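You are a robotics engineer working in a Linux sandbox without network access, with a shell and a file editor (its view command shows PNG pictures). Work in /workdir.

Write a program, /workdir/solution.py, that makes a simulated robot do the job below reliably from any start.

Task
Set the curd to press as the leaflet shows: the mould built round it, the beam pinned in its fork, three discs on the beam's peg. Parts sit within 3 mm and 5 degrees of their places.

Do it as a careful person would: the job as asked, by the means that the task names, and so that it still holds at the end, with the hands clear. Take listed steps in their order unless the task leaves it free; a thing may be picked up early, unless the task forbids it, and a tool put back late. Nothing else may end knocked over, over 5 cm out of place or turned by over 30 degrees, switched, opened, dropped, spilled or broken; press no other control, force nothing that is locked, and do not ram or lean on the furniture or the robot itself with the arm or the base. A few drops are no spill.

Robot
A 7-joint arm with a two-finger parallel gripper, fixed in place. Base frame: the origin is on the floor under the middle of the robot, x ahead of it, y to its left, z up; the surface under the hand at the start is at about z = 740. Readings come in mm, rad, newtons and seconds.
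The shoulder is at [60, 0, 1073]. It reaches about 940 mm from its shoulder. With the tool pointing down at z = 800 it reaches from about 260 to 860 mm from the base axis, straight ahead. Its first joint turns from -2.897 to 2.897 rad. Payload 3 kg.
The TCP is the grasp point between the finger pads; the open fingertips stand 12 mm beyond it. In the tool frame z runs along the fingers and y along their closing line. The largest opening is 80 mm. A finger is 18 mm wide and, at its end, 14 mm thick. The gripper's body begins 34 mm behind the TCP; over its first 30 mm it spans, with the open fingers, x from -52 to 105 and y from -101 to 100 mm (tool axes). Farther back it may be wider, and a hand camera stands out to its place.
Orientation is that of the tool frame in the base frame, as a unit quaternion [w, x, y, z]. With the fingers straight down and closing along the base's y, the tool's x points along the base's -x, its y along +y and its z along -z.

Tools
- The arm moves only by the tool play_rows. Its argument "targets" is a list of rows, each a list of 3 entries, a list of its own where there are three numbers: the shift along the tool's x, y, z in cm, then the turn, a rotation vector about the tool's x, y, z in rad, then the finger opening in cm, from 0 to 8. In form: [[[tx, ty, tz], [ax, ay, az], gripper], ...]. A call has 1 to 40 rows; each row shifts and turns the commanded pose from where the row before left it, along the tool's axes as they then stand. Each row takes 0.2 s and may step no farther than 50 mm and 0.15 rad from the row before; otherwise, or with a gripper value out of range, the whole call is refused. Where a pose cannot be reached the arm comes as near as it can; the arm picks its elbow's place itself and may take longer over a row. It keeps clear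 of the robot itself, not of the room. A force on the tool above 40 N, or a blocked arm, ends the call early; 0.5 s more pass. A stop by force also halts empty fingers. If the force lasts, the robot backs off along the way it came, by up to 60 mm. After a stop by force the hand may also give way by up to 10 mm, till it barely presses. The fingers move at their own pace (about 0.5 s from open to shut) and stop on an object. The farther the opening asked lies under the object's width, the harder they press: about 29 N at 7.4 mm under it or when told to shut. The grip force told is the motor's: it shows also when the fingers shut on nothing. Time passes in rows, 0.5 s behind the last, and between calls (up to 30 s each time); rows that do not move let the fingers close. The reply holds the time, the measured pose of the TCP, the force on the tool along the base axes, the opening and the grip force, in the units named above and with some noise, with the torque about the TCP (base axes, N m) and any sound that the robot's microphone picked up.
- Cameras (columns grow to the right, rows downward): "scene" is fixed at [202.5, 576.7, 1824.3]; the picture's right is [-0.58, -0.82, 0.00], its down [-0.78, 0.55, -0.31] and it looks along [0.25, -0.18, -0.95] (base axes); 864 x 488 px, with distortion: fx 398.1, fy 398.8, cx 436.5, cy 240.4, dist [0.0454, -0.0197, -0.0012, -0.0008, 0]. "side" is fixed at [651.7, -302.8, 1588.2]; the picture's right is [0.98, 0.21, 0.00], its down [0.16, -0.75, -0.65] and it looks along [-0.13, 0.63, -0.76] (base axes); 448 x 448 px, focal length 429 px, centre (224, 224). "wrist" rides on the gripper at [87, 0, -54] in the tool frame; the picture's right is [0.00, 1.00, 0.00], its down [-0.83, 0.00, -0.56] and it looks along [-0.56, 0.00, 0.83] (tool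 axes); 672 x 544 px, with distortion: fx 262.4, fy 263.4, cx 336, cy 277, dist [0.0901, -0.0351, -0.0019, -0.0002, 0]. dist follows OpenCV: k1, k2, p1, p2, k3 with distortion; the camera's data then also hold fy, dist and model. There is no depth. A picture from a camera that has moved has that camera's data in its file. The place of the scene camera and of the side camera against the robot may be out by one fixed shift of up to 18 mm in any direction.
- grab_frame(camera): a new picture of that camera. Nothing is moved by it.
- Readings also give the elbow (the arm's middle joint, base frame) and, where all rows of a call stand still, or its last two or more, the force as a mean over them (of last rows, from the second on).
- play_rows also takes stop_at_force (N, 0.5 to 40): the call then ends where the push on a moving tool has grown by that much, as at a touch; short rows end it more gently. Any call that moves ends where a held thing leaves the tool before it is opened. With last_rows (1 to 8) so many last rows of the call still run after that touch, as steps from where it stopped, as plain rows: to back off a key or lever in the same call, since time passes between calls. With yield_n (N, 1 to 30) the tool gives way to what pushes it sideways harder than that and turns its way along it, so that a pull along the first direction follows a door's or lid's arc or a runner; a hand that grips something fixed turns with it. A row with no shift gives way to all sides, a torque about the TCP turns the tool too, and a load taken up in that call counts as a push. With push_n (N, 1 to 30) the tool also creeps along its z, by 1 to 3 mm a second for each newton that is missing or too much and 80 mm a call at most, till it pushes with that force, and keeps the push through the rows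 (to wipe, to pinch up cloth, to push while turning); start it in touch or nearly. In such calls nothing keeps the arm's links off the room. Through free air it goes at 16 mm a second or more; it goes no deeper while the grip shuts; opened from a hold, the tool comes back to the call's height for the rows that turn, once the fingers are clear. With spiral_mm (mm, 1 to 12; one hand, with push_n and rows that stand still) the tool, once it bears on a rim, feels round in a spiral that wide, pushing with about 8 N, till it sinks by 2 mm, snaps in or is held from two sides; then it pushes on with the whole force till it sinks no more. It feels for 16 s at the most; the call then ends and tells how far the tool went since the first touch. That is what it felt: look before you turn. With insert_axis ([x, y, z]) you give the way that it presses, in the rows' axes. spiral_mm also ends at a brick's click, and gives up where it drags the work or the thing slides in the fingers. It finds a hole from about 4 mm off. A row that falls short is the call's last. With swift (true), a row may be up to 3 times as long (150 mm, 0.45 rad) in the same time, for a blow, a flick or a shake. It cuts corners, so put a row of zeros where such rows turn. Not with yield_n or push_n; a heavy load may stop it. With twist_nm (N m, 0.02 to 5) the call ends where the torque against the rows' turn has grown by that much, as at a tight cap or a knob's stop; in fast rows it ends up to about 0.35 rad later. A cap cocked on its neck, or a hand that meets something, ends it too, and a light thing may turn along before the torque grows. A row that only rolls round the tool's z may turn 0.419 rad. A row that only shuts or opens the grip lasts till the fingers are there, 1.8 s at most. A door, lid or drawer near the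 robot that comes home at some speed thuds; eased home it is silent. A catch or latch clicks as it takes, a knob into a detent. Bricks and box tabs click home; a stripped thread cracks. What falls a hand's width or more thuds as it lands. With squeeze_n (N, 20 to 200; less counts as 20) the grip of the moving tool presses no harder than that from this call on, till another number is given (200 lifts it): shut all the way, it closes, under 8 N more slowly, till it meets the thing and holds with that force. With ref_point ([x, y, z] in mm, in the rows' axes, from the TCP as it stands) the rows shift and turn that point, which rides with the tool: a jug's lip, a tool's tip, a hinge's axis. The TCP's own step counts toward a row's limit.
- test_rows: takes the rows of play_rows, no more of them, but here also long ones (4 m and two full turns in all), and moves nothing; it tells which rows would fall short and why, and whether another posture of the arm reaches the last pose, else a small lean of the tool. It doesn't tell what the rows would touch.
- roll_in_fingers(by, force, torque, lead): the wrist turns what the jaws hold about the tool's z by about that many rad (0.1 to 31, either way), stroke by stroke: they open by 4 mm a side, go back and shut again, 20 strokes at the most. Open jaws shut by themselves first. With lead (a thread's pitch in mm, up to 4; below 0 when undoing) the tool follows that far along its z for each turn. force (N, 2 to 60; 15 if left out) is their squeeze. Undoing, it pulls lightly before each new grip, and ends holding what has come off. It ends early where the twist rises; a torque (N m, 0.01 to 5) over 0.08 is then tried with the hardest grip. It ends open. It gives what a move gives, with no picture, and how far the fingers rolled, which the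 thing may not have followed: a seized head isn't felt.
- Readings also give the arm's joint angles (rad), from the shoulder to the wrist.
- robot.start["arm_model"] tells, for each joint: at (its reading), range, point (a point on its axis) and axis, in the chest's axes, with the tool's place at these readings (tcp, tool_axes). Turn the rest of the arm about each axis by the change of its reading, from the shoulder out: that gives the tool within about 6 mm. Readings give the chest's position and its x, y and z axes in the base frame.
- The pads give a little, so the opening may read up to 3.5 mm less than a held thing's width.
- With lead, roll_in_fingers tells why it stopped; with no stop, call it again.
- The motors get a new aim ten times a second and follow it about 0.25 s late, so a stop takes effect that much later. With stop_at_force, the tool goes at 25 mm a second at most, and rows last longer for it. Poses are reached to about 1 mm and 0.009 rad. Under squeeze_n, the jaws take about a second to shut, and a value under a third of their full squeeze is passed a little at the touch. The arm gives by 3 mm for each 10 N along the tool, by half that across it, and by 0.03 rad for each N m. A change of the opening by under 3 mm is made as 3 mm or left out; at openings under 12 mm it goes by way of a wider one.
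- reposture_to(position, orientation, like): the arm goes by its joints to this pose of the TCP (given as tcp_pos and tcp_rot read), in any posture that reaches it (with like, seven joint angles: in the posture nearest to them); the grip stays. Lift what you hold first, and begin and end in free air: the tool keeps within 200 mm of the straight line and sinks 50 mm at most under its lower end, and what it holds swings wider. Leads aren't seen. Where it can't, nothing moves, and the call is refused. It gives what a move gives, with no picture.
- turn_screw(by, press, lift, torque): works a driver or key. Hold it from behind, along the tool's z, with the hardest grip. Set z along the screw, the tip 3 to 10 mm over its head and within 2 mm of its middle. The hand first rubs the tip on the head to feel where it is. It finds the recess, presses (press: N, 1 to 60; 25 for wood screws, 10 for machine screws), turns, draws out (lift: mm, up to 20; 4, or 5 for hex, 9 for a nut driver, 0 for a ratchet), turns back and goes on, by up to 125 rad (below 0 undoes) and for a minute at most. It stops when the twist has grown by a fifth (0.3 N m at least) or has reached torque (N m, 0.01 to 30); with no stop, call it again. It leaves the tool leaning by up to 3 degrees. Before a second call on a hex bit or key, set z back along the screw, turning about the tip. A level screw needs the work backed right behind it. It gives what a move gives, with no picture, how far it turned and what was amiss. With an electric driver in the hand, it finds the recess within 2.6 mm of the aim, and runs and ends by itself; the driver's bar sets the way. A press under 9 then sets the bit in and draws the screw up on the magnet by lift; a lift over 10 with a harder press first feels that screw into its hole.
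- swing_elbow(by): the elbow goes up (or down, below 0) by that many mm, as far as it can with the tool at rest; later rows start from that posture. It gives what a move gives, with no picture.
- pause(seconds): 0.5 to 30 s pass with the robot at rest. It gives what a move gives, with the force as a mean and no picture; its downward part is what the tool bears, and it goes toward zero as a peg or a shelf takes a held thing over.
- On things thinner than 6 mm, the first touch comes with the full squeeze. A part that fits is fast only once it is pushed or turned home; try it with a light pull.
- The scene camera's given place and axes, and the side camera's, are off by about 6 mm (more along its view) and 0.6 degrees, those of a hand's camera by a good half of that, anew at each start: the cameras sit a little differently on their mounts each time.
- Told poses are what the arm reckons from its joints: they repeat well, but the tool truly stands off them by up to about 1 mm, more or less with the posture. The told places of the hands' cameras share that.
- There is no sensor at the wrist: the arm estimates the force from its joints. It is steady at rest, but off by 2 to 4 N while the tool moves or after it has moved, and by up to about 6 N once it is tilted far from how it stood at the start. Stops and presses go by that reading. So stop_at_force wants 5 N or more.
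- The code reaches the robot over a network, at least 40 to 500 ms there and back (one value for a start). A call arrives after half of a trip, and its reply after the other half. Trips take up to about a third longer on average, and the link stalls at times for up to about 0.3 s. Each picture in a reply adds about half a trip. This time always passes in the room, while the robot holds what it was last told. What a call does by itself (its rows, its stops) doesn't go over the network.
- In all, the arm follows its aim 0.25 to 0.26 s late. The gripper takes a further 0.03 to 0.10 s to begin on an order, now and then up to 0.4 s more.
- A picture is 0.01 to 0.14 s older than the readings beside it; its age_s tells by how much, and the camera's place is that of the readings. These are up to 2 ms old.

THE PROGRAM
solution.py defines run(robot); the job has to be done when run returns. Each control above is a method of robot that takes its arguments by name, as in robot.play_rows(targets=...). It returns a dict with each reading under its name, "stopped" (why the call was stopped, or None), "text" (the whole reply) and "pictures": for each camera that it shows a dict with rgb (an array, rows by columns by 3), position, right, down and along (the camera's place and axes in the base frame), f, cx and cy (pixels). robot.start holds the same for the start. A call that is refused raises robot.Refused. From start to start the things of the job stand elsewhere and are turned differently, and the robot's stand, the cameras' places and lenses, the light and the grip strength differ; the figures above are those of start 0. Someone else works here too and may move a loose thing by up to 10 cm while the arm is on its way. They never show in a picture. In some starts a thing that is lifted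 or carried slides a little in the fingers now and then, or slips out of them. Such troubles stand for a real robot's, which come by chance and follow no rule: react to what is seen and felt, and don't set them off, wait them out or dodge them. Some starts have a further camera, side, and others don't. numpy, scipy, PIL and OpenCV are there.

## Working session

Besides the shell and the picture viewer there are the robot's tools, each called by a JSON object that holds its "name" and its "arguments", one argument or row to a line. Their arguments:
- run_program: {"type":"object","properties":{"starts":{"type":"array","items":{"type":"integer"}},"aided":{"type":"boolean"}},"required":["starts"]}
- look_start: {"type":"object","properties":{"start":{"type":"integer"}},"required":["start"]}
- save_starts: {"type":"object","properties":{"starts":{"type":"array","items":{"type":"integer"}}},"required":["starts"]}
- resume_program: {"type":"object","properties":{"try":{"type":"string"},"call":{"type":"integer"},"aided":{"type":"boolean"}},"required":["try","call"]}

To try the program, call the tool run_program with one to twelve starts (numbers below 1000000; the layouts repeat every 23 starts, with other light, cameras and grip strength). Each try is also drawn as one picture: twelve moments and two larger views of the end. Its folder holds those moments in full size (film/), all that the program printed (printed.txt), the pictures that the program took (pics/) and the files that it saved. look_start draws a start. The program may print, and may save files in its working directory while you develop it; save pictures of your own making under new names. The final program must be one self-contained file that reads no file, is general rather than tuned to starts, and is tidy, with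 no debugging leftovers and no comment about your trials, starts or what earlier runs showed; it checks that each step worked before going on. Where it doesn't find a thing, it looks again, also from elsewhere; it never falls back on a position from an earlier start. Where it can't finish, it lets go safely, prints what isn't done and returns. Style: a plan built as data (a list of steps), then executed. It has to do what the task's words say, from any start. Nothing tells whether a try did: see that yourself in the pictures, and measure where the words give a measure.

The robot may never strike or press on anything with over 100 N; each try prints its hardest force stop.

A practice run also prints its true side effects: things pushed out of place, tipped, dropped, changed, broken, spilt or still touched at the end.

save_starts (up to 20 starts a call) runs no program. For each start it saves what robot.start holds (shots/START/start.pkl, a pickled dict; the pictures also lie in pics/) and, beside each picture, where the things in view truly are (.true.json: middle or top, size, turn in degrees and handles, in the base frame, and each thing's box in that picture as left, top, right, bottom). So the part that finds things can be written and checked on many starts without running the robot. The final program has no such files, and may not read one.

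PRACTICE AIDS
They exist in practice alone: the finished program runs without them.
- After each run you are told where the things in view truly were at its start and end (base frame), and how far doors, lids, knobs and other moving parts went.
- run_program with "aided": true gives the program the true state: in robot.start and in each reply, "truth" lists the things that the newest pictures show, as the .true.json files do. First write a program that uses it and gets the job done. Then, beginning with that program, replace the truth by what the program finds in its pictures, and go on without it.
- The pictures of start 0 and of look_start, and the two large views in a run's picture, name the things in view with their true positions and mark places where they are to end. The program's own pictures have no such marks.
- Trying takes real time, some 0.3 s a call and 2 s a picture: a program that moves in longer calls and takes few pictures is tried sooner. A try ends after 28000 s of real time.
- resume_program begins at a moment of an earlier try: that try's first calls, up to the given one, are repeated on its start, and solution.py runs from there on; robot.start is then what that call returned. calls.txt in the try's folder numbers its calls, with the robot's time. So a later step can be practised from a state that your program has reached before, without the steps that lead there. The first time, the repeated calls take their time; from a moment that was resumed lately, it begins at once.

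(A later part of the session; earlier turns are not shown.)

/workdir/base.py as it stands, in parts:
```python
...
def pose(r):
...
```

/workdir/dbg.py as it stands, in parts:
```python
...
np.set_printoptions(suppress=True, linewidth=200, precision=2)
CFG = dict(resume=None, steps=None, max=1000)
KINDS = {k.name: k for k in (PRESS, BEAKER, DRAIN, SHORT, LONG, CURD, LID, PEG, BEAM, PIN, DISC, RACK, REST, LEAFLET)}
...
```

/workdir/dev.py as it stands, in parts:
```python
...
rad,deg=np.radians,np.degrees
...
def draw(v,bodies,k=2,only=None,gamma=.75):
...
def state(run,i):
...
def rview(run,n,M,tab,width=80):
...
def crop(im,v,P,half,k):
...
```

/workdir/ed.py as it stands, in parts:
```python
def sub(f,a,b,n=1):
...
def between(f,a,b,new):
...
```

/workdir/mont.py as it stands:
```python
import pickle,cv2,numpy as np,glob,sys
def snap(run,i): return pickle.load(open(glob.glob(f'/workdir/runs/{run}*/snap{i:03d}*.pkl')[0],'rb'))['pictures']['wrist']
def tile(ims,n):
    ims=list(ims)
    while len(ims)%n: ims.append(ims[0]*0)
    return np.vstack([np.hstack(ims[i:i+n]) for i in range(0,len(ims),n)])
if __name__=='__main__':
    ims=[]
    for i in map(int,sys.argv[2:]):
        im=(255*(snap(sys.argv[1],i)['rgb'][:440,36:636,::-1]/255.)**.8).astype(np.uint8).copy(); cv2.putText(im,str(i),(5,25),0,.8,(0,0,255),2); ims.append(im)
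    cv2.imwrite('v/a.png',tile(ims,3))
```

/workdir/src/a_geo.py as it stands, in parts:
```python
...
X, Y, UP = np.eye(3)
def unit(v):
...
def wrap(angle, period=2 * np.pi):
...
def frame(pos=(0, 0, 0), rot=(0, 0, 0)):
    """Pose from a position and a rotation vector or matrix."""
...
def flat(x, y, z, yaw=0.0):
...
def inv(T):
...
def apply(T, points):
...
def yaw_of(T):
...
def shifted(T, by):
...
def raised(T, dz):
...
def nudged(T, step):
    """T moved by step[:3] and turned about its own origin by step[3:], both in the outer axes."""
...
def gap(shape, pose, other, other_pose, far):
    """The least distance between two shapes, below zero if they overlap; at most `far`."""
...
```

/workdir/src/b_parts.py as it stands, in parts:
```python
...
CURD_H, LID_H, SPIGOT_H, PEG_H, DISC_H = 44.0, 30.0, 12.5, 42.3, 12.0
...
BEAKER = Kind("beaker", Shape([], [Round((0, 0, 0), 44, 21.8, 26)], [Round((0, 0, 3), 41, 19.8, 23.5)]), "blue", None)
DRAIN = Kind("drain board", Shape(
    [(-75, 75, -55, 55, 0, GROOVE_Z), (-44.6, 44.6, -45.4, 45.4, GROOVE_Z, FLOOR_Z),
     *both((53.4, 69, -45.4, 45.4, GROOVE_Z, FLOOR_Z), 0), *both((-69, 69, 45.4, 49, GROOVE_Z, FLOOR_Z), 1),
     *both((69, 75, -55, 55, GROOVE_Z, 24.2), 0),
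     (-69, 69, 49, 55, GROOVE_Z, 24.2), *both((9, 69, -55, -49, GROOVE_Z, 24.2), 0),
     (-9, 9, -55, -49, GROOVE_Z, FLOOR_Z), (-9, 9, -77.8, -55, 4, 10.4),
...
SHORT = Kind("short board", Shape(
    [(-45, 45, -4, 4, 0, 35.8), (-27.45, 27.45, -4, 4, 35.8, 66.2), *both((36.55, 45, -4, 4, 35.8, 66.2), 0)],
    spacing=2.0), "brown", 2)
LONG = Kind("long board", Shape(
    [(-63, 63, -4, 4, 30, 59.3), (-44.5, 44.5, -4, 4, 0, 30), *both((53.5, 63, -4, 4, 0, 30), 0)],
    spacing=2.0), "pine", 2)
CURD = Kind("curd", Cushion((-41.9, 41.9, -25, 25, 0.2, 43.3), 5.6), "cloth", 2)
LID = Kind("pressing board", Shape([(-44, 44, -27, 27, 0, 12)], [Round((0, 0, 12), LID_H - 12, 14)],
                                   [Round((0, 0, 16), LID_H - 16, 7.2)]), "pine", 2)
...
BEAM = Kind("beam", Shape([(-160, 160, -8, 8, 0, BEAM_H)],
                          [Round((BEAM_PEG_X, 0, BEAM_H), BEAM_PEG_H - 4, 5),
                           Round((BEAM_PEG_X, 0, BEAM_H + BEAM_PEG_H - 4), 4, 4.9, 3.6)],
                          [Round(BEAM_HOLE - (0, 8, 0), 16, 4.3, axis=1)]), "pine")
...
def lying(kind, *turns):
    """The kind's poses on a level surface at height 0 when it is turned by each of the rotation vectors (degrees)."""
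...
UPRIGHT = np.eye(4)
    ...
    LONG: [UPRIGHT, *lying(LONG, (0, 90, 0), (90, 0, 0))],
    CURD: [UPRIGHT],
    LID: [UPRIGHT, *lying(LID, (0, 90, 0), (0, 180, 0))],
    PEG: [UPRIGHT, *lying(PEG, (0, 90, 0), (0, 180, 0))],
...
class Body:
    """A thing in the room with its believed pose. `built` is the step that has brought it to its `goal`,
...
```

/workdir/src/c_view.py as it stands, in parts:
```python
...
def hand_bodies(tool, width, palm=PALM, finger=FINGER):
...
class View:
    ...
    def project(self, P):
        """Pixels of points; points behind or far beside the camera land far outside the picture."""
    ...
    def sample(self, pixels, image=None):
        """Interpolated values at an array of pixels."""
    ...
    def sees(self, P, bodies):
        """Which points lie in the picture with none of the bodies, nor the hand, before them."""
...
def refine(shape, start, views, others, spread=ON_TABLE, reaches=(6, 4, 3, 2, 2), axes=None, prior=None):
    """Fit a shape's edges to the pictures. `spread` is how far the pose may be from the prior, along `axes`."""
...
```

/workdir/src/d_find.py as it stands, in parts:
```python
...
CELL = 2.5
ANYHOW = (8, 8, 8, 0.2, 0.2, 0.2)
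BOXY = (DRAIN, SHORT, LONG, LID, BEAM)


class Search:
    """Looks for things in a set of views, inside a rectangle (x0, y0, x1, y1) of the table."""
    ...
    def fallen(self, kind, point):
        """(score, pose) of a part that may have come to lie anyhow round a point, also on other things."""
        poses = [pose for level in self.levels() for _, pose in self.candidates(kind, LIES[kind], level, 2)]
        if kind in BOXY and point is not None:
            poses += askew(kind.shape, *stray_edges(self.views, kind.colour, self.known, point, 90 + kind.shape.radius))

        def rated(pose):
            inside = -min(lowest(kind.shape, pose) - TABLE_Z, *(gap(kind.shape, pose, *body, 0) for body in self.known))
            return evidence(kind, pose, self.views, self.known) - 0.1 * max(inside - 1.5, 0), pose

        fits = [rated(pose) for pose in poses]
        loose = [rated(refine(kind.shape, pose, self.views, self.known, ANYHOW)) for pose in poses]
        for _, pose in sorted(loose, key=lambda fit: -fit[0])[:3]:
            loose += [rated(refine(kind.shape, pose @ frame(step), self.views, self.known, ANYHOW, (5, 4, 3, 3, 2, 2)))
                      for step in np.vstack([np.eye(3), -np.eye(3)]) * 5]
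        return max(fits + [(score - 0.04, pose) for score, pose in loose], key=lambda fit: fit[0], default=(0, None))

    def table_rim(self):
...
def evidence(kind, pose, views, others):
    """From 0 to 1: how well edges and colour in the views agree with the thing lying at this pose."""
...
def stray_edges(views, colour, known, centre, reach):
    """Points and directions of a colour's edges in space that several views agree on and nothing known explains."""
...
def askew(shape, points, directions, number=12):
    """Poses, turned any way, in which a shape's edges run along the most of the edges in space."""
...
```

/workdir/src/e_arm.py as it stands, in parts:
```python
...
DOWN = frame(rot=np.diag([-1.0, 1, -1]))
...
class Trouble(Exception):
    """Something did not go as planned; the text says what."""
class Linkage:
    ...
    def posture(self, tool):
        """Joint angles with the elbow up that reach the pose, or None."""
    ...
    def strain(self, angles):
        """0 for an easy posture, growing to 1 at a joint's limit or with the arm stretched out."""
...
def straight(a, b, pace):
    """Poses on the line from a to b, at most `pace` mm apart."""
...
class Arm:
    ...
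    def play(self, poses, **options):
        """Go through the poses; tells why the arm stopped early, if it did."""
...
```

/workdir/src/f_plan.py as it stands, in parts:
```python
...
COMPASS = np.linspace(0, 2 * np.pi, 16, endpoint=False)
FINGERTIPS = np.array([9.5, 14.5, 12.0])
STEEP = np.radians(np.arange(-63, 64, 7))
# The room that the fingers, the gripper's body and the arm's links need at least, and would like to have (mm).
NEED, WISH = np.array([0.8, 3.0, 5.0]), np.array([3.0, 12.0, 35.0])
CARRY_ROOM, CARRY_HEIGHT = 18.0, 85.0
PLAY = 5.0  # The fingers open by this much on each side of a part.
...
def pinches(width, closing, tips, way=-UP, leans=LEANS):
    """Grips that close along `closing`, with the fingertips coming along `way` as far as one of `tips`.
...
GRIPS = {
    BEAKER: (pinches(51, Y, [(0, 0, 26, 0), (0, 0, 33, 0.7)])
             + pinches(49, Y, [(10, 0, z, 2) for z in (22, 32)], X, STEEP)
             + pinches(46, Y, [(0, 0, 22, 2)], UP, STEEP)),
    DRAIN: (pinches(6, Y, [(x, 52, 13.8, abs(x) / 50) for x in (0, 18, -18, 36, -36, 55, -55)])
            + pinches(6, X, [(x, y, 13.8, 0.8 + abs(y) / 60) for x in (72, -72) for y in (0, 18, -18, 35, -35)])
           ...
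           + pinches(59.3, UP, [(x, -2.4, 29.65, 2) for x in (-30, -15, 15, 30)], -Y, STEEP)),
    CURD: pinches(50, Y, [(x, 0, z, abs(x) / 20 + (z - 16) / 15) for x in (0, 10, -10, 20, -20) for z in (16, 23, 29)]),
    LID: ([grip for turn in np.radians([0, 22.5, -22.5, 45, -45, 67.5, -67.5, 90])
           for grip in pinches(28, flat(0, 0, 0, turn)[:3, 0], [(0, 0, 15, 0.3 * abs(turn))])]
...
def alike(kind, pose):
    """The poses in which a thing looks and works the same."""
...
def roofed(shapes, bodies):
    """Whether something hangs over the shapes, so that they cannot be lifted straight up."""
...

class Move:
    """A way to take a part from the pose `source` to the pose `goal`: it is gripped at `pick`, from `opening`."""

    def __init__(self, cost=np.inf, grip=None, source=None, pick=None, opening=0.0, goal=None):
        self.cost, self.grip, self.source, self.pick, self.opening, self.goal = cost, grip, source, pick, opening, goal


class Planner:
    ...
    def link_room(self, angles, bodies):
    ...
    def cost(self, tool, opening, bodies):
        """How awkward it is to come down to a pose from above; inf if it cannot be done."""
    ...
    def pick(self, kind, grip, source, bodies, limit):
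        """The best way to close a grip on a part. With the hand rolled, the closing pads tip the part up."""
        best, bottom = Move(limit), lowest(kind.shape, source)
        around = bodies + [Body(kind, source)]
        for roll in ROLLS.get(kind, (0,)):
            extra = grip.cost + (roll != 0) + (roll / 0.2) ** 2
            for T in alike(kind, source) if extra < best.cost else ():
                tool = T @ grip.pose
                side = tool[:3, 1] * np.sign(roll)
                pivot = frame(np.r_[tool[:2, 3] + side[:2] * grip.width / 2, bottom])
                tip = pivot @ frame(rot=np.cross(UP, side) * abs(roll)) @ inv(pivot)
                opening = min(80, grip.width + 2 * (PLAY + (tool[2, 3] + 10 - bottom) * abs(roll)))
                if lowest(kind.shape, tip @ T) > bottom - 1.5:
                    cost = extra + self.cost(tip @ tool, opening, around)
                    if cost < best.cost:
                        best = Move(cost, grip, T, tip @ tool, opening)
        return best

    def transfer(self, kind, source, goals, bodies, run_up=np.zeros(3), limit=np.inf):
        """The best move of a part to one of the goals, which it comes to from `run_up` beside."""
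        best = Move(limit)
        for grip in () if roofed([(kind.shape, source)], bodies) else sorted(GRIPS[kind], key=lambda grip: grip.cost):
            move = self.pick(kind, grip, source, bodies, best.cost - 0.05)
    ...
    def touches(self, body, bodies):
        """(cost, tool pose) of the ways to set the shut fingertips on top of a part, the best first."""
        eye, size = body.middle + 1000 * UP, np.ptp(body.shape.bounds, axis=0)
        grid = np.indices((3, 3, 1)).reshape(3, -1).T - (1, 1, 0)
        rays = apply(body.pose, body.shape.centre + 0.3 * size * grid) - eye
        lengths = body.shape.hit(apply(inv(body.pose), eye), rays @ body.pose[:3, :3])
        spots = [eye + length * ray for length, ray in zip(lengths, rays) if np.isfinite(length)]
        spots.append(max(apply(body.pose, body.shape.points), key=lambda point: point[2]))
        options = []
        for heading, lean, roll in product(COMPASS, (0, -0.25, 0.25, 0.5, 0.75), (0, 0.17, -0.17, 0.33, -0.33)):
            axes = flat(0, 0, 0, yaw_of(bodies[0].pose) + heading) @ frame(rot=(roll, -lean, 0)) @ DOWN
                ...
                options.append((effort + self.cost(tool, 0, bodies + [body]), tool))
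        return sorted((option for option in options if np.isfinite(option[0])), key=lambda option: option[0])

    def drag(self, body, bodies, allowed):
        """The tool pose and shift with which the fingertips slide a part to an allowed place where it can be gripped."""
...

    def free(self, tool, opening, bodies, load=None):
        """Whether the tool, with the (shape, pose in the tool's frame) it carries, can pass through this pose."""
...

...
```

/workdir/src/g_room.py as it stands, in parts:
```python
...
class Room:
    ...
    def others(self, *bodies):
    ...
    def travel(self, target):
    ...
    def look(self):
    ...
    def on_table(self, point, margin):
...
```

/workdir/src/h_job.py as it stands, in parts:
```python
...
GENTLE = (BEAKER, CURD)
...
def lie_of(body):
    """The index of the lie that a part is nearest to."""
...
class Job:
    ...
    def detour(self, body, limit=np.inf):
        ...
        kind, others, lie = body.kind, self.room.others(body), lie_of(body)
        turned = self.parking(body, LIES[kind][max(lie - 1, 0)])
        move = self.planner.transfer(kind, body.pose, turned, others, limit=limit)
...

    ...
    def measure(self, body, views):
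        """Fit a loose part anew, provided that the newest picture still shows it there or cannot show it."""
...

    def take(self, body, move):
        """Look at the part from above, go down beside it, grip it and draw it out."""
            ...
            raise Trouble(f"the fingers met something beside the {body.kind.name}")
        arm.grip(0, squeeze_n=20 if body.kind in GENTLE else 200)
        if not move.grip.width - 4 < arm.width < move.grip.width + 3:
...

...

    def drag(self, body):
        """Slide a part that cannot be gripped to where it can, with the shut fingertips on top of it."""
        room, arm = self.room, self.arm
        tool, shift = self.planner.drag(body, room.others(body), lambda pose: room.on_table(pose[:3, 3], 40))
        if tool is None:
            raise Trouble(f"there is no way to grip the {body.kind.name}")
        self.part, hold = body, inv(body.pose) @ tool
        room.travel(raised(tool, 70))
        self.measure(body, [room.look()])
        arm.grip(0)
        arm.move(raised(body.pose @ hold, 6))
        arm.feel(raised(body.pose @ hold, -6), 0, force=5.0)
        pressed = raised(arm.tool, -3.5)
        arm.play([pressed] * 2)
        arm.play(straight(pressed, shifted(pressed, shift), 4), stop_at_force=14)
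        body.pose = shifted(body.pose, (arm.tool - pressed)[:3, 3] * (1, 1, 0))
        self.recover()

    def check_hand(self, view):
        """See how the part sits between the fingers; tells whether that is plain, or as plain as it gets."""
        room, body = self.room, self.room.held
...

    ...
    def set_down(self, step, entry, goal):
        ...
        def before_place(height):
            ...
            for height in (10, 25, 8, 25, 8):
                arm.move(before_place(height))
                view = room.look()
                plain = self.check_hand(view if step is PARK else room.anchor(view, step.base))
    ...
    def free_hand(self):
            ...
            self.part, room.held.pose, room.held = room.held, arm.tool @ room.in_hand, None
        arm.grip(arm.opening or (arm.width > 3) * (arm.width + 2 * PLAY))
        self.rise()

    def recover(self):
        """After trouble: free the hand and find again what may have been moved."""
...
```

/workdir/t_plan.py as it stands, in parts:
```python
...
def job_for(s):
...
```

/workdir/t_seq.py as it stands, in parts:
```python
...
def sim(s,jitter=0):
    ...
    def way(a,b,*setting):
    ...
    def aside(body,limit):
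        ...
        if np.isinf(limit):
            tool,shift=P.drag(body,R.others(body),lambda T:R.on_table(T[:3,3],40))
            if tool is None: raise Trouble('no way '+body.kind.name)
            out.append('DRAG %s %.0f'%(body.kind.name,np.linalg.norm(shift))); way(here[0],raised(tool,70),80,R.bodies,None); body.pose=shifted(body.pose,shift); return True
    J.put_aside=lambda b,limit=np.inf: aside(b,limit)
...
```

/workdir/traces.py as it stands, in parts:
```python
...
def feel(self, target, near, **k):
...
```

```bash
cd /workdir && cat > /tmp/sk2.py <<'E'
from t_plan import *
s=10
J=job_for(s); R=J.room; P=J.planner
body=[b for b in R.bodies if b.kind is CURD][0]; L=P.linkage
for g in GRIPS[CURD]:
    if abs(g.pose[0,3])>25 : continue
    for T in alike(CURD,body.pose):
        tool=T@g.pose
        a=L.posture(tool)
        if a is None or g.pose[2,3]<36 or g.pose[0,3] not in (0,-20,20): continue
        H=hand_bodies(tool,60); rooms=[min((gap(sh,TT,*b,30),b.kind.name) for b in R.bodies) for sh,TT in H]
        ab=L.posture(raised(tool,110)); ab2=L.posture(raised(tool,50))
        print(g.pose[:3,3].round(),'lean',deg(np.arcsin(tool[2,0])).round(),'out',(tool[:2,2]@unit(tool[:2,3])).round(2),'strain %.2f'%L.strain(a),ab is not None and '%.2f'%L.strain(ab),'palm %.0f %s'%rooms[0],'link %.0f'%P.link_room(a,R.bodies),roofed(hand_bodies(tool,80),R.bodies))
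E
./py /tmp/sk2.py
```

```text
[ 0.  0. 38.] lean 25.0 out 0.4 strain 0.86 0.79 palm 1 press link -43 False
[ 0.  0. 38.] lean -25.0 out 0.4 strain 0.85 0.60 palm -21 press link -43 False
[ 0.  0. 38.] lean -35.0 out 0.54 strain 0.61 0.25 palm -20 press link -38 False
[ 0.  0. 38.] lean -45.0 out 0.67 strain 0.61 0.16 palm -21 press link -37 False
[ 0.  0. 38.] lean 25.0 out 0.4 strain 0.86 0.79 palm 1 press link -43 False
[ 0.  0. 38.] lean -25.0 out 0.4 strain 0.85 0.60 palm -21 press link -43 False
[ 0.  0. 38.] lean -35.0 out 0.54 strain 0.61 0.25 palm -20 press link -38 False
[ 0.  0. 38.] lean -45.0 out 0.67 strain 0.61 0.16 palm -21 press link -37 False
[ 0.  0. 44.] lean 25.0 out 0.4 strain 0.86 0.79 palm 1 press link -39 False
[ 0.  0. 44.] lean -25.0 out 0.4 strain 0.83 0.60 palm -15 press link -39 False
[ 0.  0. 44.] lean -35.0 out 0.54 strain 0.58 0.24 palm -20 press link -37 False
[ 0.  0. 44.] lean -45.0 out 0.67 strain 0.58 0.14 palm -21 press link -31 False
[ 0.  0. 44.] lean 25.0 out 0.4 strain 0.86 0.79 palm 1 press link -39 False
[ 0.  0. 44.] lean -25.0 out 0.4 strain 0.83 0.60 palm -15 press link -39 False
[ 0.  0. 44.] lean -35.0 out 0.54 strain 0.58 0.24 palm -20 press link -37 False
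[ 0.  0. 44.] lean -45.0 out 0.67 strain 0.58 0.14 palm -21 press link -31 False
[20.  0. 37.] lean 16.0 out 0.26 strain 0.87 0.68 palm 1 press link -31 False
[20.  0. 38.] lean 25.0 out 0.4 strain 0.98 0.88 palm -8 press link -28 False
[20.  0. 38.] lean -35.0 out 0.54 strain 0.91 0.59 palm -20 press link -46 False
[20.  0. 38.] lean -45.0 out 0.67 strain 0.84 0.43 palm -17 press link -54 False
[20.  0. 37.] lean -16.0 out 0.26 strain 0.87 0.68 palm -3 press link -31 False
[20.  0. 38.] lean -25.0 out 0.4 strain 0.52 0.26 palm -21 press link -28 False
[20.  0. 38.] lean -35.0 out 0.54 strain 0.31 0.00 palm -20 press link -30 False
[20.  0. 43.] lean 16.0 out 0.26 strain 0.86 0.68 palm 1 press link -26 False
[20.  0. 44.] lean 25.0 out 0.4 strain 0.98 0.87 palm -8 press link -26 False
[20.  0. 44.] lean -35.0 out 0.54 strain 0.88 0.58 palm -19 press link -47 False
[20.  0. 44.] lean -45.0 out 0.67 strain 0.82 0.41 palm -20 press link -48 False
[20.  0. 43.] lean -16.0 out 0.26 strain 0.86 0.68 palm 1 press link -26 False
[20.  0. 44.] lean -25.0 out 0.4 strain 0.50 0.26 palm -15 press link -26 False
[20.  0. 44.] lean -35.0 out 0.54 strain 0.28 0.00 palm -21 press link -27 False
[20.  0. 44.] lean -45.0 out 0.67 strain 0.37 0.00 palm -21 press link -22 False
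[-20.   0.  37.] lean -16.0 out 0.26 strain 0.87 0.68 palm -3 press link -31 False
[-20.   0.  38.] lean -25.0 out 0.4 strain 0.52 0.26 palm -21 press link -28 False
[-20.   0.  38.] lean -35.0 out 0.54 strain 0.31 0.00 palm -20 press link -30 False
[-20.   0.  37.] lean 16.0 out 0.26 strain 0.87 0.68 palm 1 press link -31 False
[-20.   0.  38.] lean 25.0 out 0.4 strain 0.98 0.88 palm -8 press link -28 False
[-20.   0.  38.] lean -35.0 out 0.54 strain 0.91 0.59 palm -20 press link -46 False
[-20.   0.  38.] lean -45.0 out 0.67 strain 0.84 0.43 palm -17 press link -54 False
[-20.   0.  43.] lean -16.0 out 0.26 strain 0.86 0.68 palm 1 press link -26 False
[-20.   0.  44.] lean -25.0 out 0.4 strain 0.50 0.26 palm -15 press link -26 False
[-20.   0.  44.] lean -35.0 out 0.54 strain 0.28 0.00 palm -21 press link -27 False
[-20.   0.  44.] lean -45.0 out 0.67 strain 0.37 0.00 palm -21 press link -22 False
[-20.   0.  43.] lean 16.0 out 0.26 strain 0.86 0.68 palm 1 press link -26 False
[-20.   0.  44.] lean 25.0 out 0.4 strain 0.98 0.87 palm -8 press link -26 False
[-20.   0.  44.] lean -35.0 out 0.54 strain 0.88 0.58 palm -19 press link -47 False
[-20.   0.  44.] lean -45.0 out 0.67 strain 0.82 0.41 palm -20 press link -48 False
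```

```bash
cd /workdir && cat > /tmp/bk.py <<'E'
from dev import *
run='023_start5'; B,M,tab=state(run,0)
V=[rview(run,n,M,tab) for n in range(38,44)]
ims=[crop(draw(v,[],3),v,(456,436,774),190,3) for v in V]
cv2.imwrite('v/a.png',np.vstack([np.hstack(ims[:3]),np.hstack(ims[3:])]))
E
rm -f v/a.png; ./py /tmp/bk.py
```

```text
(no output)
```

View /workdir/v/a.png

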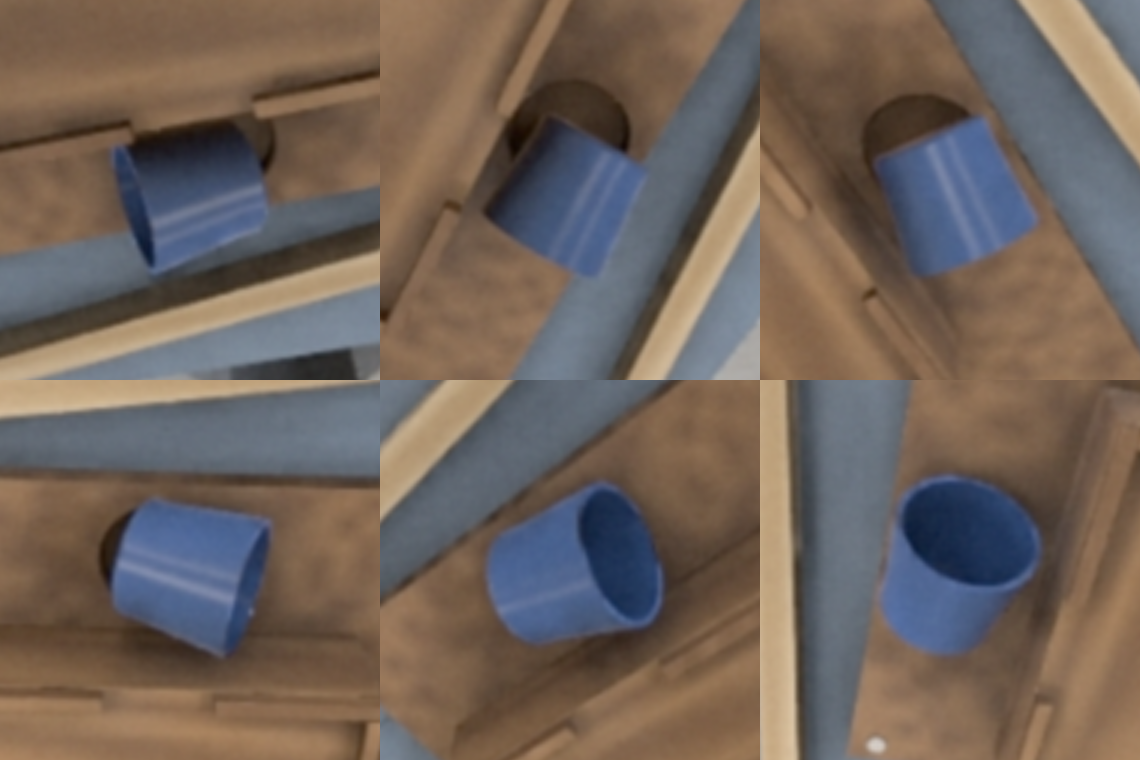

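```bash
cd /workdir && cat > /tmp/bk2.py <<'E'
from dev import *
run='023_start5'; B,M,tab=state(run,0); B=[b for b in B if b.kind is not BEAKER]
V=[rview(run,n,M,tab) for n in range(38,44)]
pt=np.array([468,433,786.]); S=Search(V,(*(pt[:2]-186),*(pt[:2]+186)),B)
t0=time.time(); E=stray_edges(V,'blue',B,pt,126); print(len(E[0]),time.time()-t0)
for T in askew(BEAKER.shape,*E):
    T2=refine(BEAKER.shape,T,V,B,ANYHOW)
    print(apply(T2,(0,0,22)).round(),deg(np.arccos(T2[2,2])).round(),'%.2f %.2f'%(evidence(BEAKER,T,V,B),evidence(BEAKER,T2,V,B)))
print(time.time()-t0)
E
./py /tmp/bk2.py; ls v/*.pkl; cat /tmp/drop.py | head -40
```

```text
679 0.8305613994598389
[456. 437. 774.] 69.0 0.75 0.76
[456. 437. 774.] 69.0 0.74 0.75
[456. 437. 774.] 69.0 0.75 0.76
[456. 437. 774.] 69.0 0.74 0.75
[456. 437. 774.] 69.0 0.75 0.76
[456. 437. 774.] 69.0 0.75 0.76
[456. 437. 774.] 69.0 0.73 0.74
[456. 437. 774.] 69.0 0.75 0.76
[456. 437. 774.] 69.0 0.75 0.76
[456. 437. 774.] 69.0 0.75 0.76
[456. 437. 774.] 69.0 0.75 0.77
[456. 437. 774.] 69.0 0.72 0.74
6.028994083404541
v/holds.pkl
v/world0.pkl
v/world1.pkl
v/world10.pkl
v/world11.pkl
v/world12.pkl
v/world13.pkl
v/world14.pkl
v/world15.pkl
v/world16.pkl
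v/world17.pkl
v/world18.pkl
v/world19.pkl
v/world2.pkl
v/world20.pkl
v/world21.pkl
v/world22.pkl
v/world3.pkl
v/world4.pkl
v/world5.pkl
v/world6.pkl
v/world7.pkl
v/world8.pkl
v/world9.pkl
def run(robot):
    job = Job(Proxy(robot, robot.start)); JOB.append(job); R, arm = job.room, job.arm
    R.survey(); dump(job, 'state-1.pkl'); rng = np.random.default_rng(int(abs(robot.start['tcp_pos'][0]) * 10))
    order = [BEAKER, PEG, PIN, LID, CURD, SHORT, SHORT, LONG, LONG, DRAIN, BEAM]
    for kind in order:
        try:
            body = [b for b in R.bodies if b.kind is kind][0]
            move = Move()
            for grip in sorted(GRIPS[kind], key=lambda g: g.cost):
                m = job.planner.pick(kind, grip, body.pose, R.others(body), PLAY, move.cost - 0.05)
                if m.grip: move = m
            if not move.grip: log('no grip', kind.name); continue
            job.take(body, move)
            R.look(); note('ref', job, body)
            h = rng.uniform(40, 110); arm.move(raised(arm.aim, h), within=3.)
            R.held = None; arm.opening, arm.held_width = min(80, arm.width + 14), 0
            arm.play([raised(arm.aim, 15), raised(arm.aim, 30), raised(arm.aim, 30)]); arm.grip(80); job.rise()
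            note('before', job, body); first = R.robot.pics + 1; R.bodies.remove(body); truths = []
            point = np.r_[arm.tool[:2, 3], TABLE_Z + 20]
            for turn in (2.9, 1.5, 0, -1.3):
                R.look_at(point, (turn,), 290, (0.5, 0.3, 0.7, 0.1, -0.25)); truths += R.robot.truth
            DATA[-1].update(what='drop', pics=list(range(first, R.robot.pics + 1)), truth=truths, h=h, point=point); pickle.dump(DATA, open('data.pkl', 'wb'))
            log('DROP', kind.name, h)
        except Trouble as e:
            log('trouble', e); R.held = None; arm.grip(max(arm.opening, arm.width + 10)); job.rise()
    print('ok')
```

```bash
cd /workdir && cat > /tmp/bk.py <<'E'
from dev import *
run='023_start10'; B,M,tab=state(run,0)
V=[rview(run,n,M,tab) for n in range(15,21)]
ims=[crop(draw(v,[],4),v,(531,719,765) if i else (484,743,762),190,4) for i,v in enumerate(V)]
cv2.imwrite('v/a.png',np.vstack([np.hstack(ims[:3]),np.hstack(ims[3:])]))
E
rm -f v/a.png; ./py /tmp/bk.py; cat t_find.py | head -40; ls /tmp/*.py | wc -l; grep -l "fallen" /tmp/*.py
```

```text
from dev import *
ims=[]
for s in map(int,sys.argv[1:]):
    t0=time.time(); V=survey_views(s); tab=table_colour(V)
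    for v in V: v.table=tab
    TB=true_bodies(truth(s)); S=Search(V,(-200,-500,1150,1150),[]); out=[]
    c=S.candidates(PRESS); P,M=calibrate(PRESS.shape,c[0][1],V,[],np.eye(4)); S=Search(V,(-200,-500,1150,1150),[Body(PRESS,P)])
    out.append('press %s ->%.2f'%(np.round([x[0] for x in c],2),evidence(PRESS,P,V,[]))); 
    c=S.leaflet(); out.append('leaf %s'%(np.round([x[0] for x in c],2))); S.add(Body(LEAFLET,c[0][1]))
    for k,n in ((BEAM,1),(DRAIN,1),(RACK,1),(REST,1),(LID,1),(CURD,1),(BEAKER,1),(DISC,3),(PEG,1)):
        c=S.candidates(k,number=n+2,contents=CONTENTS.get(k,())); e=[]
        for sc,T in c[:n]:
            S.add(Body(k,T)); tb=min((b for b in TB if b.kind is k),key=lambda b:np.linalg.norm(b.pose[:3,3]-T[:3,3]))
            for kk,TT in CONTENTS.get(k,()): S.add(Body(kk,T@TT))
            e.append('%.1f'%np.linalg.norm((tb.pose-T)[:2,3])+('' if k.round else '/%.0f'%deg(wrap(yaw_of(T)-yaw_of(tb.pose),2*np.pi/k.symmetry))))
        out.append('%s %s e%s'%(k.name[-4:],' '.join('%d'%(100*x[0]) for x in c[:n+1]),','.join(e)))
    print(s,'%.0fs'%(time.time()-t0),' | '.join(out),flush=True); ims.append(cv2.resize(draw(V[2],S.known),(672,544),interpolation=cv2.INTER_AREA))
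    pickle.dump(([(b.kind.name,b.pose) for b in S.known],M),open(f'v/world{s}.pkl','wb'))
33
/tmp/e1.py
/tmp/f3.py
```

View /workdir/v/a.png

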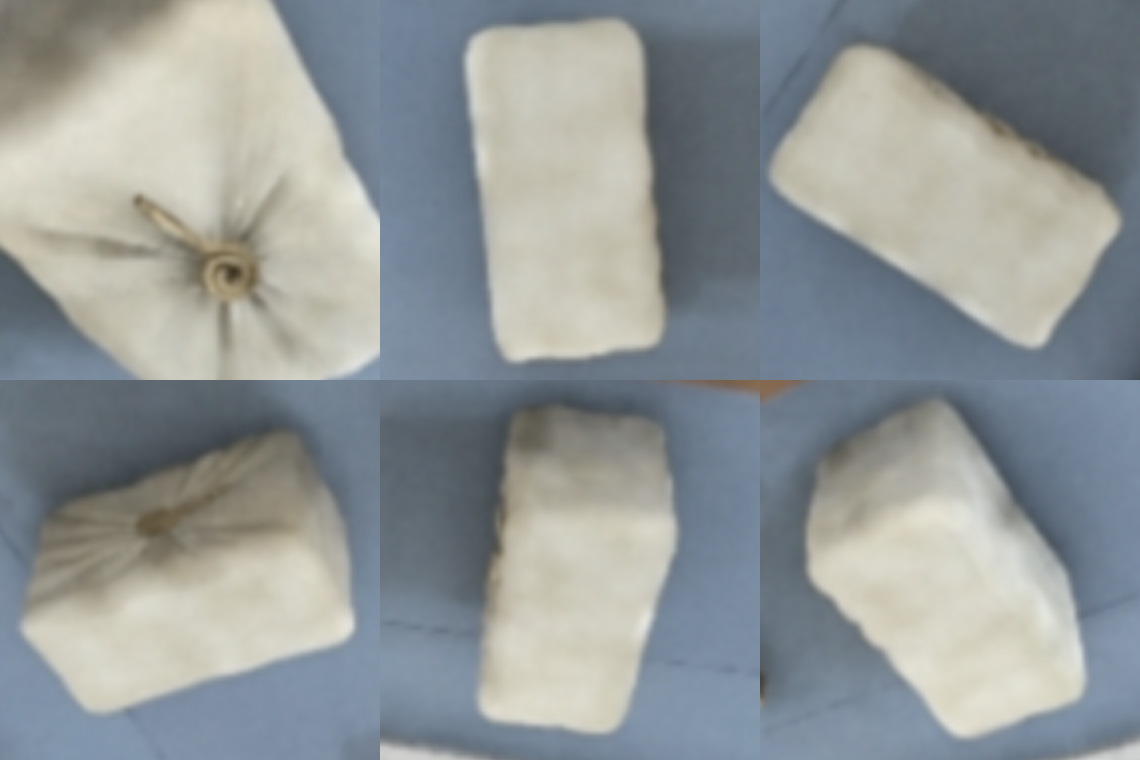

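```bash
cd /workdir; for r in runs/023_*; do echo $r $(stat -c '%y' $r/state-1.pkl $r/state0.pkl $r/state14.pkl $r/log.txt $r/film.png | cut -c12-19); done; cat /tmp/f3.py; for s in 9 12 6; do grep -h "^STEP" runs/023_start$s/log.txt | awk '{printf "%s ", $NF}'; echo; done
```

```text
runs/023_start10 05:10:41 05:22:52 05:28:09 05:28:09 00:00:00
runs/023_start12 05:10:37 05:12:27 05:27:57 05:27:57 00:00:00
runs/023_start13 05:10:45 05:12:29 05:25:37 05:25:37 00:00:00
runs/023_start5 05:10:12 05:15:36 05:33:11 05:33:11 00:00:00
runs/023_start6 05:10:40 05:12:25 05:26:51 05:26:51 00:00:00
runs/023_start9 05:10:55 05:12:25 05:26:31 05:26:31 00:00:00
import sys; sys.path.insert(0,'/workdir'); sys.path.insert(0,'/tmp')
from f2 import *
ims=[]
for i in map(int,sys.argv[2:]):
    B,b,V,t,pt=case(i); t0=time.time(); r=150+b.shape.radius
    S=Search(V,(*(pt[:2]-r),*(pt[:2]+r)),B); s,T=S.fallen(b.kind,pt)
    if T is None: print(i,'none'); continue
    print(i,b.kind.name,'%.0fs'%(time.time()-t0),'tilt',t['tilt'],'-> %.2f err %.1f tilt %.0f'%(s,np.linalg.norm(apply(T,b.shape.centre)-t['centre']),deg(np.arccos(T[2,1 if b.kind is PIN else 2]))),flush=True)
    v=V[1]; ims.append(crop(draw(v,B+[(b.shape,T)],3,[(b.shape,T)]),v,t['centre'],180,3))
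cv2.imwrite(f'v/{sys.argv[1]}.png',tile(ims,5))
30 78 107 141 176 210 242 272 303 332 359 388 420 447 
30 56 87 117 163 222 253 284 338 417 448 479 508 540 
30 56 87 122 161 191 223 253 284 315 346 376 428 458 
```

```bash
cd /workdir && cat ed.py && cat > /tmp/e9.py <<'E'
import sys; sys.path.insert(0,'/workdir')
from ed import *
sub('b_parts.py',"    CURD: [UPRIGHT],\n","    CURD: [UPRIGHT, *lying(CURD, (0, 90, 0), (90, 0, 0))],\n")
sub('d_find.py',"BOXY = (DRAIN, SHORT, LONG, LID, BEAM)\n","")
sub('d_find.py',"if kind in BOXY and point is not None:","if point is not None:")
sub('d_find.py',"""        return max(fits + [(score - 0.04, pose) for score, pose in loose], key=lambda fit: fit[0], default=(0, None))
""","""        fits += [(score - 0.04, pose) for score, pose in loose]
        score, pose = max(fits, key=lambda fit: fit[0], default=(0, UPRIGHT))
        return score, max(pose, pose @ OVERTURN, key=self.creases) if kind is CURD else pose

    def creases(self, pose):
        \"\"\"How uneven the shading is where the curd has its knot; the outline does not tell top from bottom.\"\"\"
        P = apply(pose, [(x, y, CURD_H) for x in range(-12, 13, 2) for y in range(-10, 11, 2)])
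        shades = [view.sample(view.project(P)).sum(1) for view in self.views
                  if view.sees(P, [*self.known, (CURD.shape, pose)]).all()]
        return max((shade.std() / shade.mean() for shade in shades), default=0)
""")
sub('d_find.py',"ANYHOW = (8, 8, 8, 0.2, 0.2, 0.2)\n","ANYHOW = (8, 8, 8, 0.2, 0.2, 0.2)\nOVERTURN = frame(2 * CURD.shape.centre, np.pi * X)\n")
sub('d_find.py',"    return best\n\n\n\n\n","    return best\n\n\n")
sub('f_plan.py',"""    CURD: pinches(50, Y, [(x, 0, z, abs(x) / 20 + (z - 16) / 15) for x in (0, 10, -10, 20, -20) for z in (16, 23, 29)]),
""","""    CURD: (pinches(50, Y, [(x, 0, z, abs(x) / 20 + (z - 16) / 15) for x in (0, 10, -10, 20, -20) for z in (16, 23, 29)])
           + pinches(50, Y, [(x, 0, 22, 2) for x in (-10, -18)], X, STEEP)
           + pinches(43, UP, [(x, 2, 22, 2) for x in (-10, 10)], -Y, STEEP)),
""")
between('f_plan.py',"    def drag(self, body, bodies, allowed):","    def free(self",'''    def clasps(self, body, bodies):
        """(cost, tool pose) of the ways to close the fingers askew on a part, the best first."""
        tools = ((grip.cost + 2 * abs(skew), nudged(T @ grip.pose, np.r_[0, 0, 0, skew * UP]))
                 for grip in GRIPS[body.kind] for T in alike(body.kind, body.pose) for skew in SKEWS)
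        return possible((effort + self.cost(tool, 80, bodies + [body]), tool) for effort, tool in tools)

    def drag(self, body, bodies, opening, allowed):
        """The tool pose and shift that slide a part to an allowed place where it can be gripped:
        with the shut fingertips on top of it or, given an opening, between the fingers."""
        holds, best = (self.clasps if opening else self.touches)(body, bodies), (np.inf, None, None)
        for heading in yaw_of(bodies[0].pose) + COMPASS:
            going = holds[:150]
            for length in range(10, 190, 10):
                shift = length * flat(0, 0, 0, heading)[:3, 0]
                pose = shifted(body.pose, shift)
                if min(gap(body.shape, raised(pose, 2), *other, 1) for other in bodies) < 0 or not allowed(pose):
                    break
                if length % 30:
                    continue
                going = list(dropwhile(lambda way: np.isinf(self.cost(shifted(way[1], shift), opening, bodies)), going))
                if not going:
                    break
                effort = 0.3 * going[0][0] + length / 100
                for grip in () if roofed([(body.shape, pose)], bodies) else GRIPS[body.kind]:
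                    move = self.pick(body.kind, grip, pose, bodies, best[0] - effort - 0.05)
                    if move.grip:
                        best = (move.cost + effort, going[0][1], shift)
        return best[1:]

''')
sub('f_plan.py',"        return sorted((option for option in options if np.isfinite(option[0])), key=lambda option: option[0])\n","        return possible(options)\n")
sub('f_plan.py',"class Move:",'''def possible(options):
    """The (cost, pose) pairs that have a finite cost, the best first."""
    return sorted((option for option in options if np.isfinite(option[0])), key=lambda option: option[0])


class Move:''')
sub('f_plan.py',"STEEP = np.radians(np.arange(-63, 64, 7))\n","STEEP = np.radians(np.arange(-63, 64, 7))\nSKEWS = np.radians(np.arange(-35, 36, 5))\n")
sub('h_job.py',"LIES[kind][max(lie - 1, 0)]","LIES[kind][int(lie > 1)]")
between('h_job.py',"    def take(self, body, move):","        arm.grip(0, squeeze_n=20 if body.kind in GENTLE else 200)",'''    def reach(self, body, tool, opening):
        """Look at a part from above and go down to a tool pose at it; tells where that pose has turned out to be."""
        room, arm, views = self.room, self.arm, []
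        self.part, hold = body, inv(body.pose) @ tool
        P = apply(body.pose, body.shape.points) - tool[:3, 3]
        over = P[np.linalg.norm(P[:, :2], axis=1) < 55, 2].max(initial=-4) + 24
        room.travel(raised(tool, over + 60))
        arm.grip(opening)
        for height in (over + 60, over):
            arm.move(raised(body.pose @ hold, height), within=2.0)
            views.append(room.look())
            self.measure(body, views)
        target = body.pose @ hold
        arm.move(raised(target, over - 6))
        if not any(arm.feel(target, 3.0, pace=3.0, force=7.0) for _ in range(2)):
            raise Trouble(f"the fingers met something beside the {body.kind.name}")
        return target

    def take(self, body, move):
        """Grip a part and draw it out."""
        room, arm = self.room, self.arm
        body.pose = self.origin = move.source
        target = self.reach(body, move.pick, move.opening)
''')
between('h_job.py',"    def drag(self, body):","    def check_hand",'''    def drag(self, body):
        """Slide a part that cannot be taken to where it can. The curd clings to the table and has to be clasped."""
        room, arm, opening = self.room, self.arm, 80 * (body.kind is CURD)
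        tool, shift = self.planner.drag(body, room.others(body), opening, lambda T: room.on_table(T[:3, 3], 40))
        if tool is None:
            self.part = body
            raise Trouble(f"there is no way to grip the {body.kind.name}")
        if opening:
            self.reach(body, tool, opening)
            arm.grip(0, squeeze_n=20)
            start = raised(arm.aim, 2)
        else:
            arm.feel(raised(self.reach(body, raised(tool, 4), opening), -10), 0, force=5.0)
            start = raised(arm.tool, -3.5)
        arm.play([start] * 2)
        arm.play(straight(start, shifted(start, shift), 4), stop_at_force=14)
        body.pose = shifted(body.pose, (arm.tool - start)[:3, 3] * (1, 1, 0))
        self.recover()

''')
sub('h_job.py',"                arm.move(before_place(height))\n","                arm.move(before_place(height), pace=10)\n")
sub('h_job.py',"        arm.grip(arm.opening or (arm.width > 3) * (arm.width + 2 * PLAY))\n","        arm.grip(arm.opening or (arm.width > 3) * (arm.width + 2 * PLAY + 20 * (self.part.kind is CURD)))\n") if 0 else 0
sub('/workdir/t_seq.py',"P.drag(body,R.others(body),lambda","P.drag(body,R.others(body),80*(body.kind is CURD),lambda")
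sub('/workdir/t_seq.py',"out.append('DRAG %s %.0f'%(body.kind.name,np.linalg.norm(shift)))","out.append('DRAG %s %s %s'%(body.kind.name,shift.round(),(tool[:3,2].round(2),deg(wrap(yaw_of(tool@DOWN)-yaw_of(body.pose),np.pi)).round())))")
sub('/workdir/dbg.py',"max=1000","max=800")
E
python3 /tmp/e9.py && cat > /tmp/cu.py <<'E'
from dev import *
run='023_start10'; B,M,tab=state(run,-1); B=[b for b in B if b.kind is not CURD]
V=[rview(run,n,M,tab) for n in range(16,22)]
pt=np.array([527,700,762.]); S=Search(V,(*(pt[:2]-200),*(pt[:2]+200)),B); t0=time.time()
s,T=S.fallen(CURD,pt); print(s,apply(T,CURD.shape.centre),T[:3,2].round(2),S.creases(T),S.creases(T@OVERTURN),lie_of(Body(CURD,T)),time.time()-t0)
print([ (v.eye-apply(T,CURD.shape.centre))@T[:3,2] for v in V])
E
(./py t_seq.py 10 > /tmp/a.txt 2>&1 & (./py /tmp/cu.py; ./py t_seq.py 5) > /tmp/b.txt 2>&1; wait; cat /tmp/a.txt /tmp/b.txt)
```

```text
def sub(f,a,b,n=1):
    f='/workdir/src/'+f if not f.startswith('/') else f
    s=open(f).read(); assert s.count(a)>=1,(f,a); open(f,'w').write(s.replace(a,b) if n==0 else s.replace(a,b,n))
def between(f,a,b,new):
    f='/workdir/src/'+f if not f.startswith('/') else f
    s=open(f).read(); i=s.index(a); j=s.index(b,i+1) if b else len(s); open(f,'w').write(s[:i]+new+s[j:])
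10 38s FAIL no way curd
0.946320459928559 [531.35442372 719.01342179 765.11288383] [ 0.74 -0.67  0.  ] 0.18914886 0.15492755 2 17.431849241256714
[np.float64(15.253801015989346), np.float64(35.74372850215977), np.float64(180.21901479659095), np.float64(32.64084814502864), np.float64(-93.65898871019877), np.float64(-197.8776267444892)]
5 145s DRAG curd [-55.  23.   0.] (array([ 0.1 ,  0.41, -0.91]), np.float64(-25.0)); pressing board>2.4(l35 r0 [ 0  0 30]); DRAG disc [ 64. -64.   0.] (array([-0.23,  0.23, -0.95]), np.float64(45.0)); disc>2.7(l0 r0 [ 0  0 17]); |; drain board 4.0(l25 r6 [ 26 -52  29])
```

```bash
cd /workdir && cat > /tmp/sk3.py <<'E'
from t_plan import *
J=job_for(10); R=J.room; P=J.planner
body=[b for b in R.bodies if b.kind is CURD][0]; O=R.others(body); Pi=inv(R.bodies[0].pose)
for b in R.bodies: print(b.kind.name, apply(Pi,b.middle).round(), deg(yaw_of(Pi@b.pose)).round())
print('robot',apply(Pi,P.linkage.shoulder).round())
import __main__
SK=np.radians(np.arange(-45,46,5))
tools=[(g.cost,sk,g,nudged(T@g.pose,np.r_[0,0,0,sk*UP])) for g in GRIPS[CURD] for T in alike(CURD,body.pose) for sk in SK]
res=sorted([(c+P.cost(t,80,R.bodies),round(deg(sk)),g.pose[:3,3].round(),deg(np.arcsin(t[2,0])).round()) for c,sk,g,t in tools],key=lambda r:r[0])
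print([r for r in res if r[0]<99][:10])
H=P.clasps(body,O); print(len(H))
for c,t in H[:3]:
  for h in COMPASS:
    d=flat(0,0,0,yaw_of(R.bodies[0].pose)+h)[:3,0]
    print('%.0f'%deg(h),[('%.1f'%P.cost(shifted(t,l*d),80,O),int(min(gap(body.shape,raised(shifted(body.pose,l*d),2),*o,9) for o in O))) for l in (30,60,90,120,150)])
E
./py /tmp/sk3.py
```

```text
press [-45. -28. 102.] 0.0
leaflet [ 41. 342. 136.] -5.0
beam [ -35. -168.   34.] 8.0
drain board [-302.   95.   12.] -126.0
board rack [-366. -109.   10.] 82.0
short board [-310. -117.   39.] 82.0
short board [-348. -112.   39.] 82.0
long board [-385. -106.   36.] 82.0
long board [-423. -101.   36.] 82.0
pin rest [322. -25.  12.] 11.0
hinge pin [352. -20.  22.] 11.0
pressing board [ 52. 142.  15.] 84.0
curd [-108.  139.   22.] 121.0
beaker [147.  35.  22.] 42.0
disc [ 431. -122.    6.] 39.0
disc [ 179. -169.    6.] 45.0
disc [ 309. -157.    6.] 44.0
pressing peg [168. 115.  21.] 48.0
robot [ 116. -688.  333.]
[(np.float64(4.364422028753032), 30, array([ 0.,  0., 44.]), np.float64(45.0)), (np.float64(4.3644220287530695), 30, array([ 0.,  0., 44.]), np.float64(45.0)), (np.float64(4.621596352440491), 30, array([10.,  0., 44.]), np.float64(35.0)), (np.float64(4.6215963524405685), 30, array([-10.,   0.,  44.]), np.float64(35.0)), (np.float64(4.7705727639274045), 30, array([20.,  0., 44.]), np.float64(35.0)), (np.float64(4.77057276392752), 30, array([-20.,   0.,  44.]), np.float64(35.0)), (np.float64(5.680590593799128), 30, array([10.,  0., 38.]), np.float64(35.0)), (np.float64(5.680590593799163), 30, array([-10.,   0.,  38.]), np.float64(35.0))]
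8
0 [('inf', 9), ('inf', 9), ('inf', -2), ('inf', -9), ('inf', -15)]
22 [('inf', 9), ('inf', 9), ('inf', 7), ('inf', -9), ('inf', -9)]
45 [('inf', 9), ('inf', 9), ('inf', 9), ('inf', 0), ('inf', -4)]
68 [('inf', 9), ('inf', 9), ('inf', 4), ('inf', -3), ('inf', -4)]
90 [('inf', 9), ('inf', 9), ('inf', 1), ('inf', -3), ('inf', -3)]
112 [('inf', 9), ('inf', 9), ('inf', 9), ('inf', -3), ('inf', -19)]
135 [('inf', 9), ('inf', 9), ('inf', 9), ('inf', 9), ('inf', 9)]
158 [('inf', 9), ('inf', 9), ('inf', 9), ('inf', 7), ('inf', 0)]
180 [('inf', 9), ('inf', 9), ('inf', -7), ('inf', -21), ('inf', -21)]
202 [('inf', 8), ('inf', -2), ('inf', -19), ('inf', -21), ('inf', -21)]
225 [('inf', 0), ('inf', -11), ('inf', -12), ('inf', -12), ('inf', -11)]
247 [('inf', -6), ('inf', -11), ('inf', -11), ('inf', -18), ('inf', -18)]
270 [('inf', -6), ('inf', -11), ('inf', -16), ('inf', -16), ('inf', -16)]
292 [('inf', -6), ('inf', -16), ('inf', -21), ('inf', -20), ('inf', -20)]
315 [('inf', 0), ('inf', -13), ('inf', -20), ('inf', -20), ('inf', -20)]
338 [('inf', 8), ('inf', -2), ('inf', -9), ('inf', -17), ('inf', -20)]
0 [('inf', 9), ('inf', 9), ('inf', -2), ('inf', -9), ('inf', -15)]
22 [('inf', 9), ('inf', 9), ('inf', 7), ('inf', -9), ('inf', -9)]
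45 [('inf', 9), ('inf', 9), ('inf', 9), ('inf', 0), ('inf', -4)]
68 [('inf', 9), ('inf', 9), ('inf', 4), ('inf', -3), ('inf', -4)]
90 [('inf', 9), ('inf', 9), ('inf', 1), ('inf', -3), ('inf', -3)]
112 [('inf', 9), ('inf', 9), ('inf', 9), ('inf', -3), ('inf', -19)]
135 [('inf', 9), ('inf', 9), ('inf', 9), ('inf', 9), ('inf', 9)]
158 [('inf', 9), ('inf', 9), ('inf', 9), ('inf', 7), ('inf', 0)]
180 [('inf', 9), ('inf', 9), ('inf', -7), ('inf', -21), ('inf', -21)]
202 [('inf', 8), ('inf', -2), ('inf', -19), ('inf', -21), ('inf', -21)]
225 [('inf', 0), ('inf', -11), ('inf', -12), ('inf', -12), ('inf', -11)]
247 [('inf', -6), ('inf', -11), ('inf', -11), ('inf', -18), ('inf', -18)]
270 [('inf', -6), ('inf', -11), ('inf', -16), ('inf', -16), ('inf', -16)]
292 [('inf', -6), ('inf', -16), ('inf', -21), ('inf', -20), ('inf', -20)]
315 [('inf', 0), ('inf', -13), ('inf', -20), ('inf', -20), ('inf', -20)]
338 [('inf', 8), ('inf', -2), ('inf', -9), ('inf', -17), ('inf', -20)]
0 [('inf', 9), ('inf', 9), ('inf', -2), ('inf', -9), ('inf', -15)]
22 [('inf', 9), ('inf', 9), ('inf', 7), ('inf', -9), ('inf', -9)]
45 [('inf', 9), ('inf', 9), ('inf', 9), ('inf', 0), ('inf', -4)]
68 [('inf', 9), ('inf', 9), ('inf', 4), ('inf', -3), ('inf', -4)]
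90 [('inf', 9), ('inf', 9), ('inf', 1), ('inf', -3), ('inf', -3)]
112 [('inf', 9), ('inf', 9), ('inf', 9), ('inf', -3), ('inf', -19)]
135 [('inf', 9), ('inf', 9), ('inf', 9), ('inf', 9), ('inf', 9)]
158 [('inf', 9), ('inf', 9), ('inf', 9), ('inf', 7), ('inf', 0)]
180 [('inf', 9), ('inf', 9), ('inf', -7), ('inf', -21), ('inf', -21)]
202 [('inf', 8), ('inf', -2), ('inf', -19), ('inf', -21), ('inf', -21)]
225 [('inf', 0), ('inf', -11), ('inf', -12), ('inf', -12), ('inf', -11)]
247 [('inf', -6), ('inf', -11), ('inf', -11), ('inf', -18), ('inf', -18)]
270 [('inf', -6), ('inf', -11), ('inf', -16), ('inf', -16), ('inf', -16)]
292 [('inf', -6), ('inf', -16), ('inf', -21), ('inf', -20), ('inf', -20)]
315 [('inf', 0), ('inf', -13), ('inf', -20), ('inf', -20), ('inf', -20)]
338 [('inf', 8), ('inf', -2), ('inf', -9), ('inf', -17), ('inf', -20)]
```

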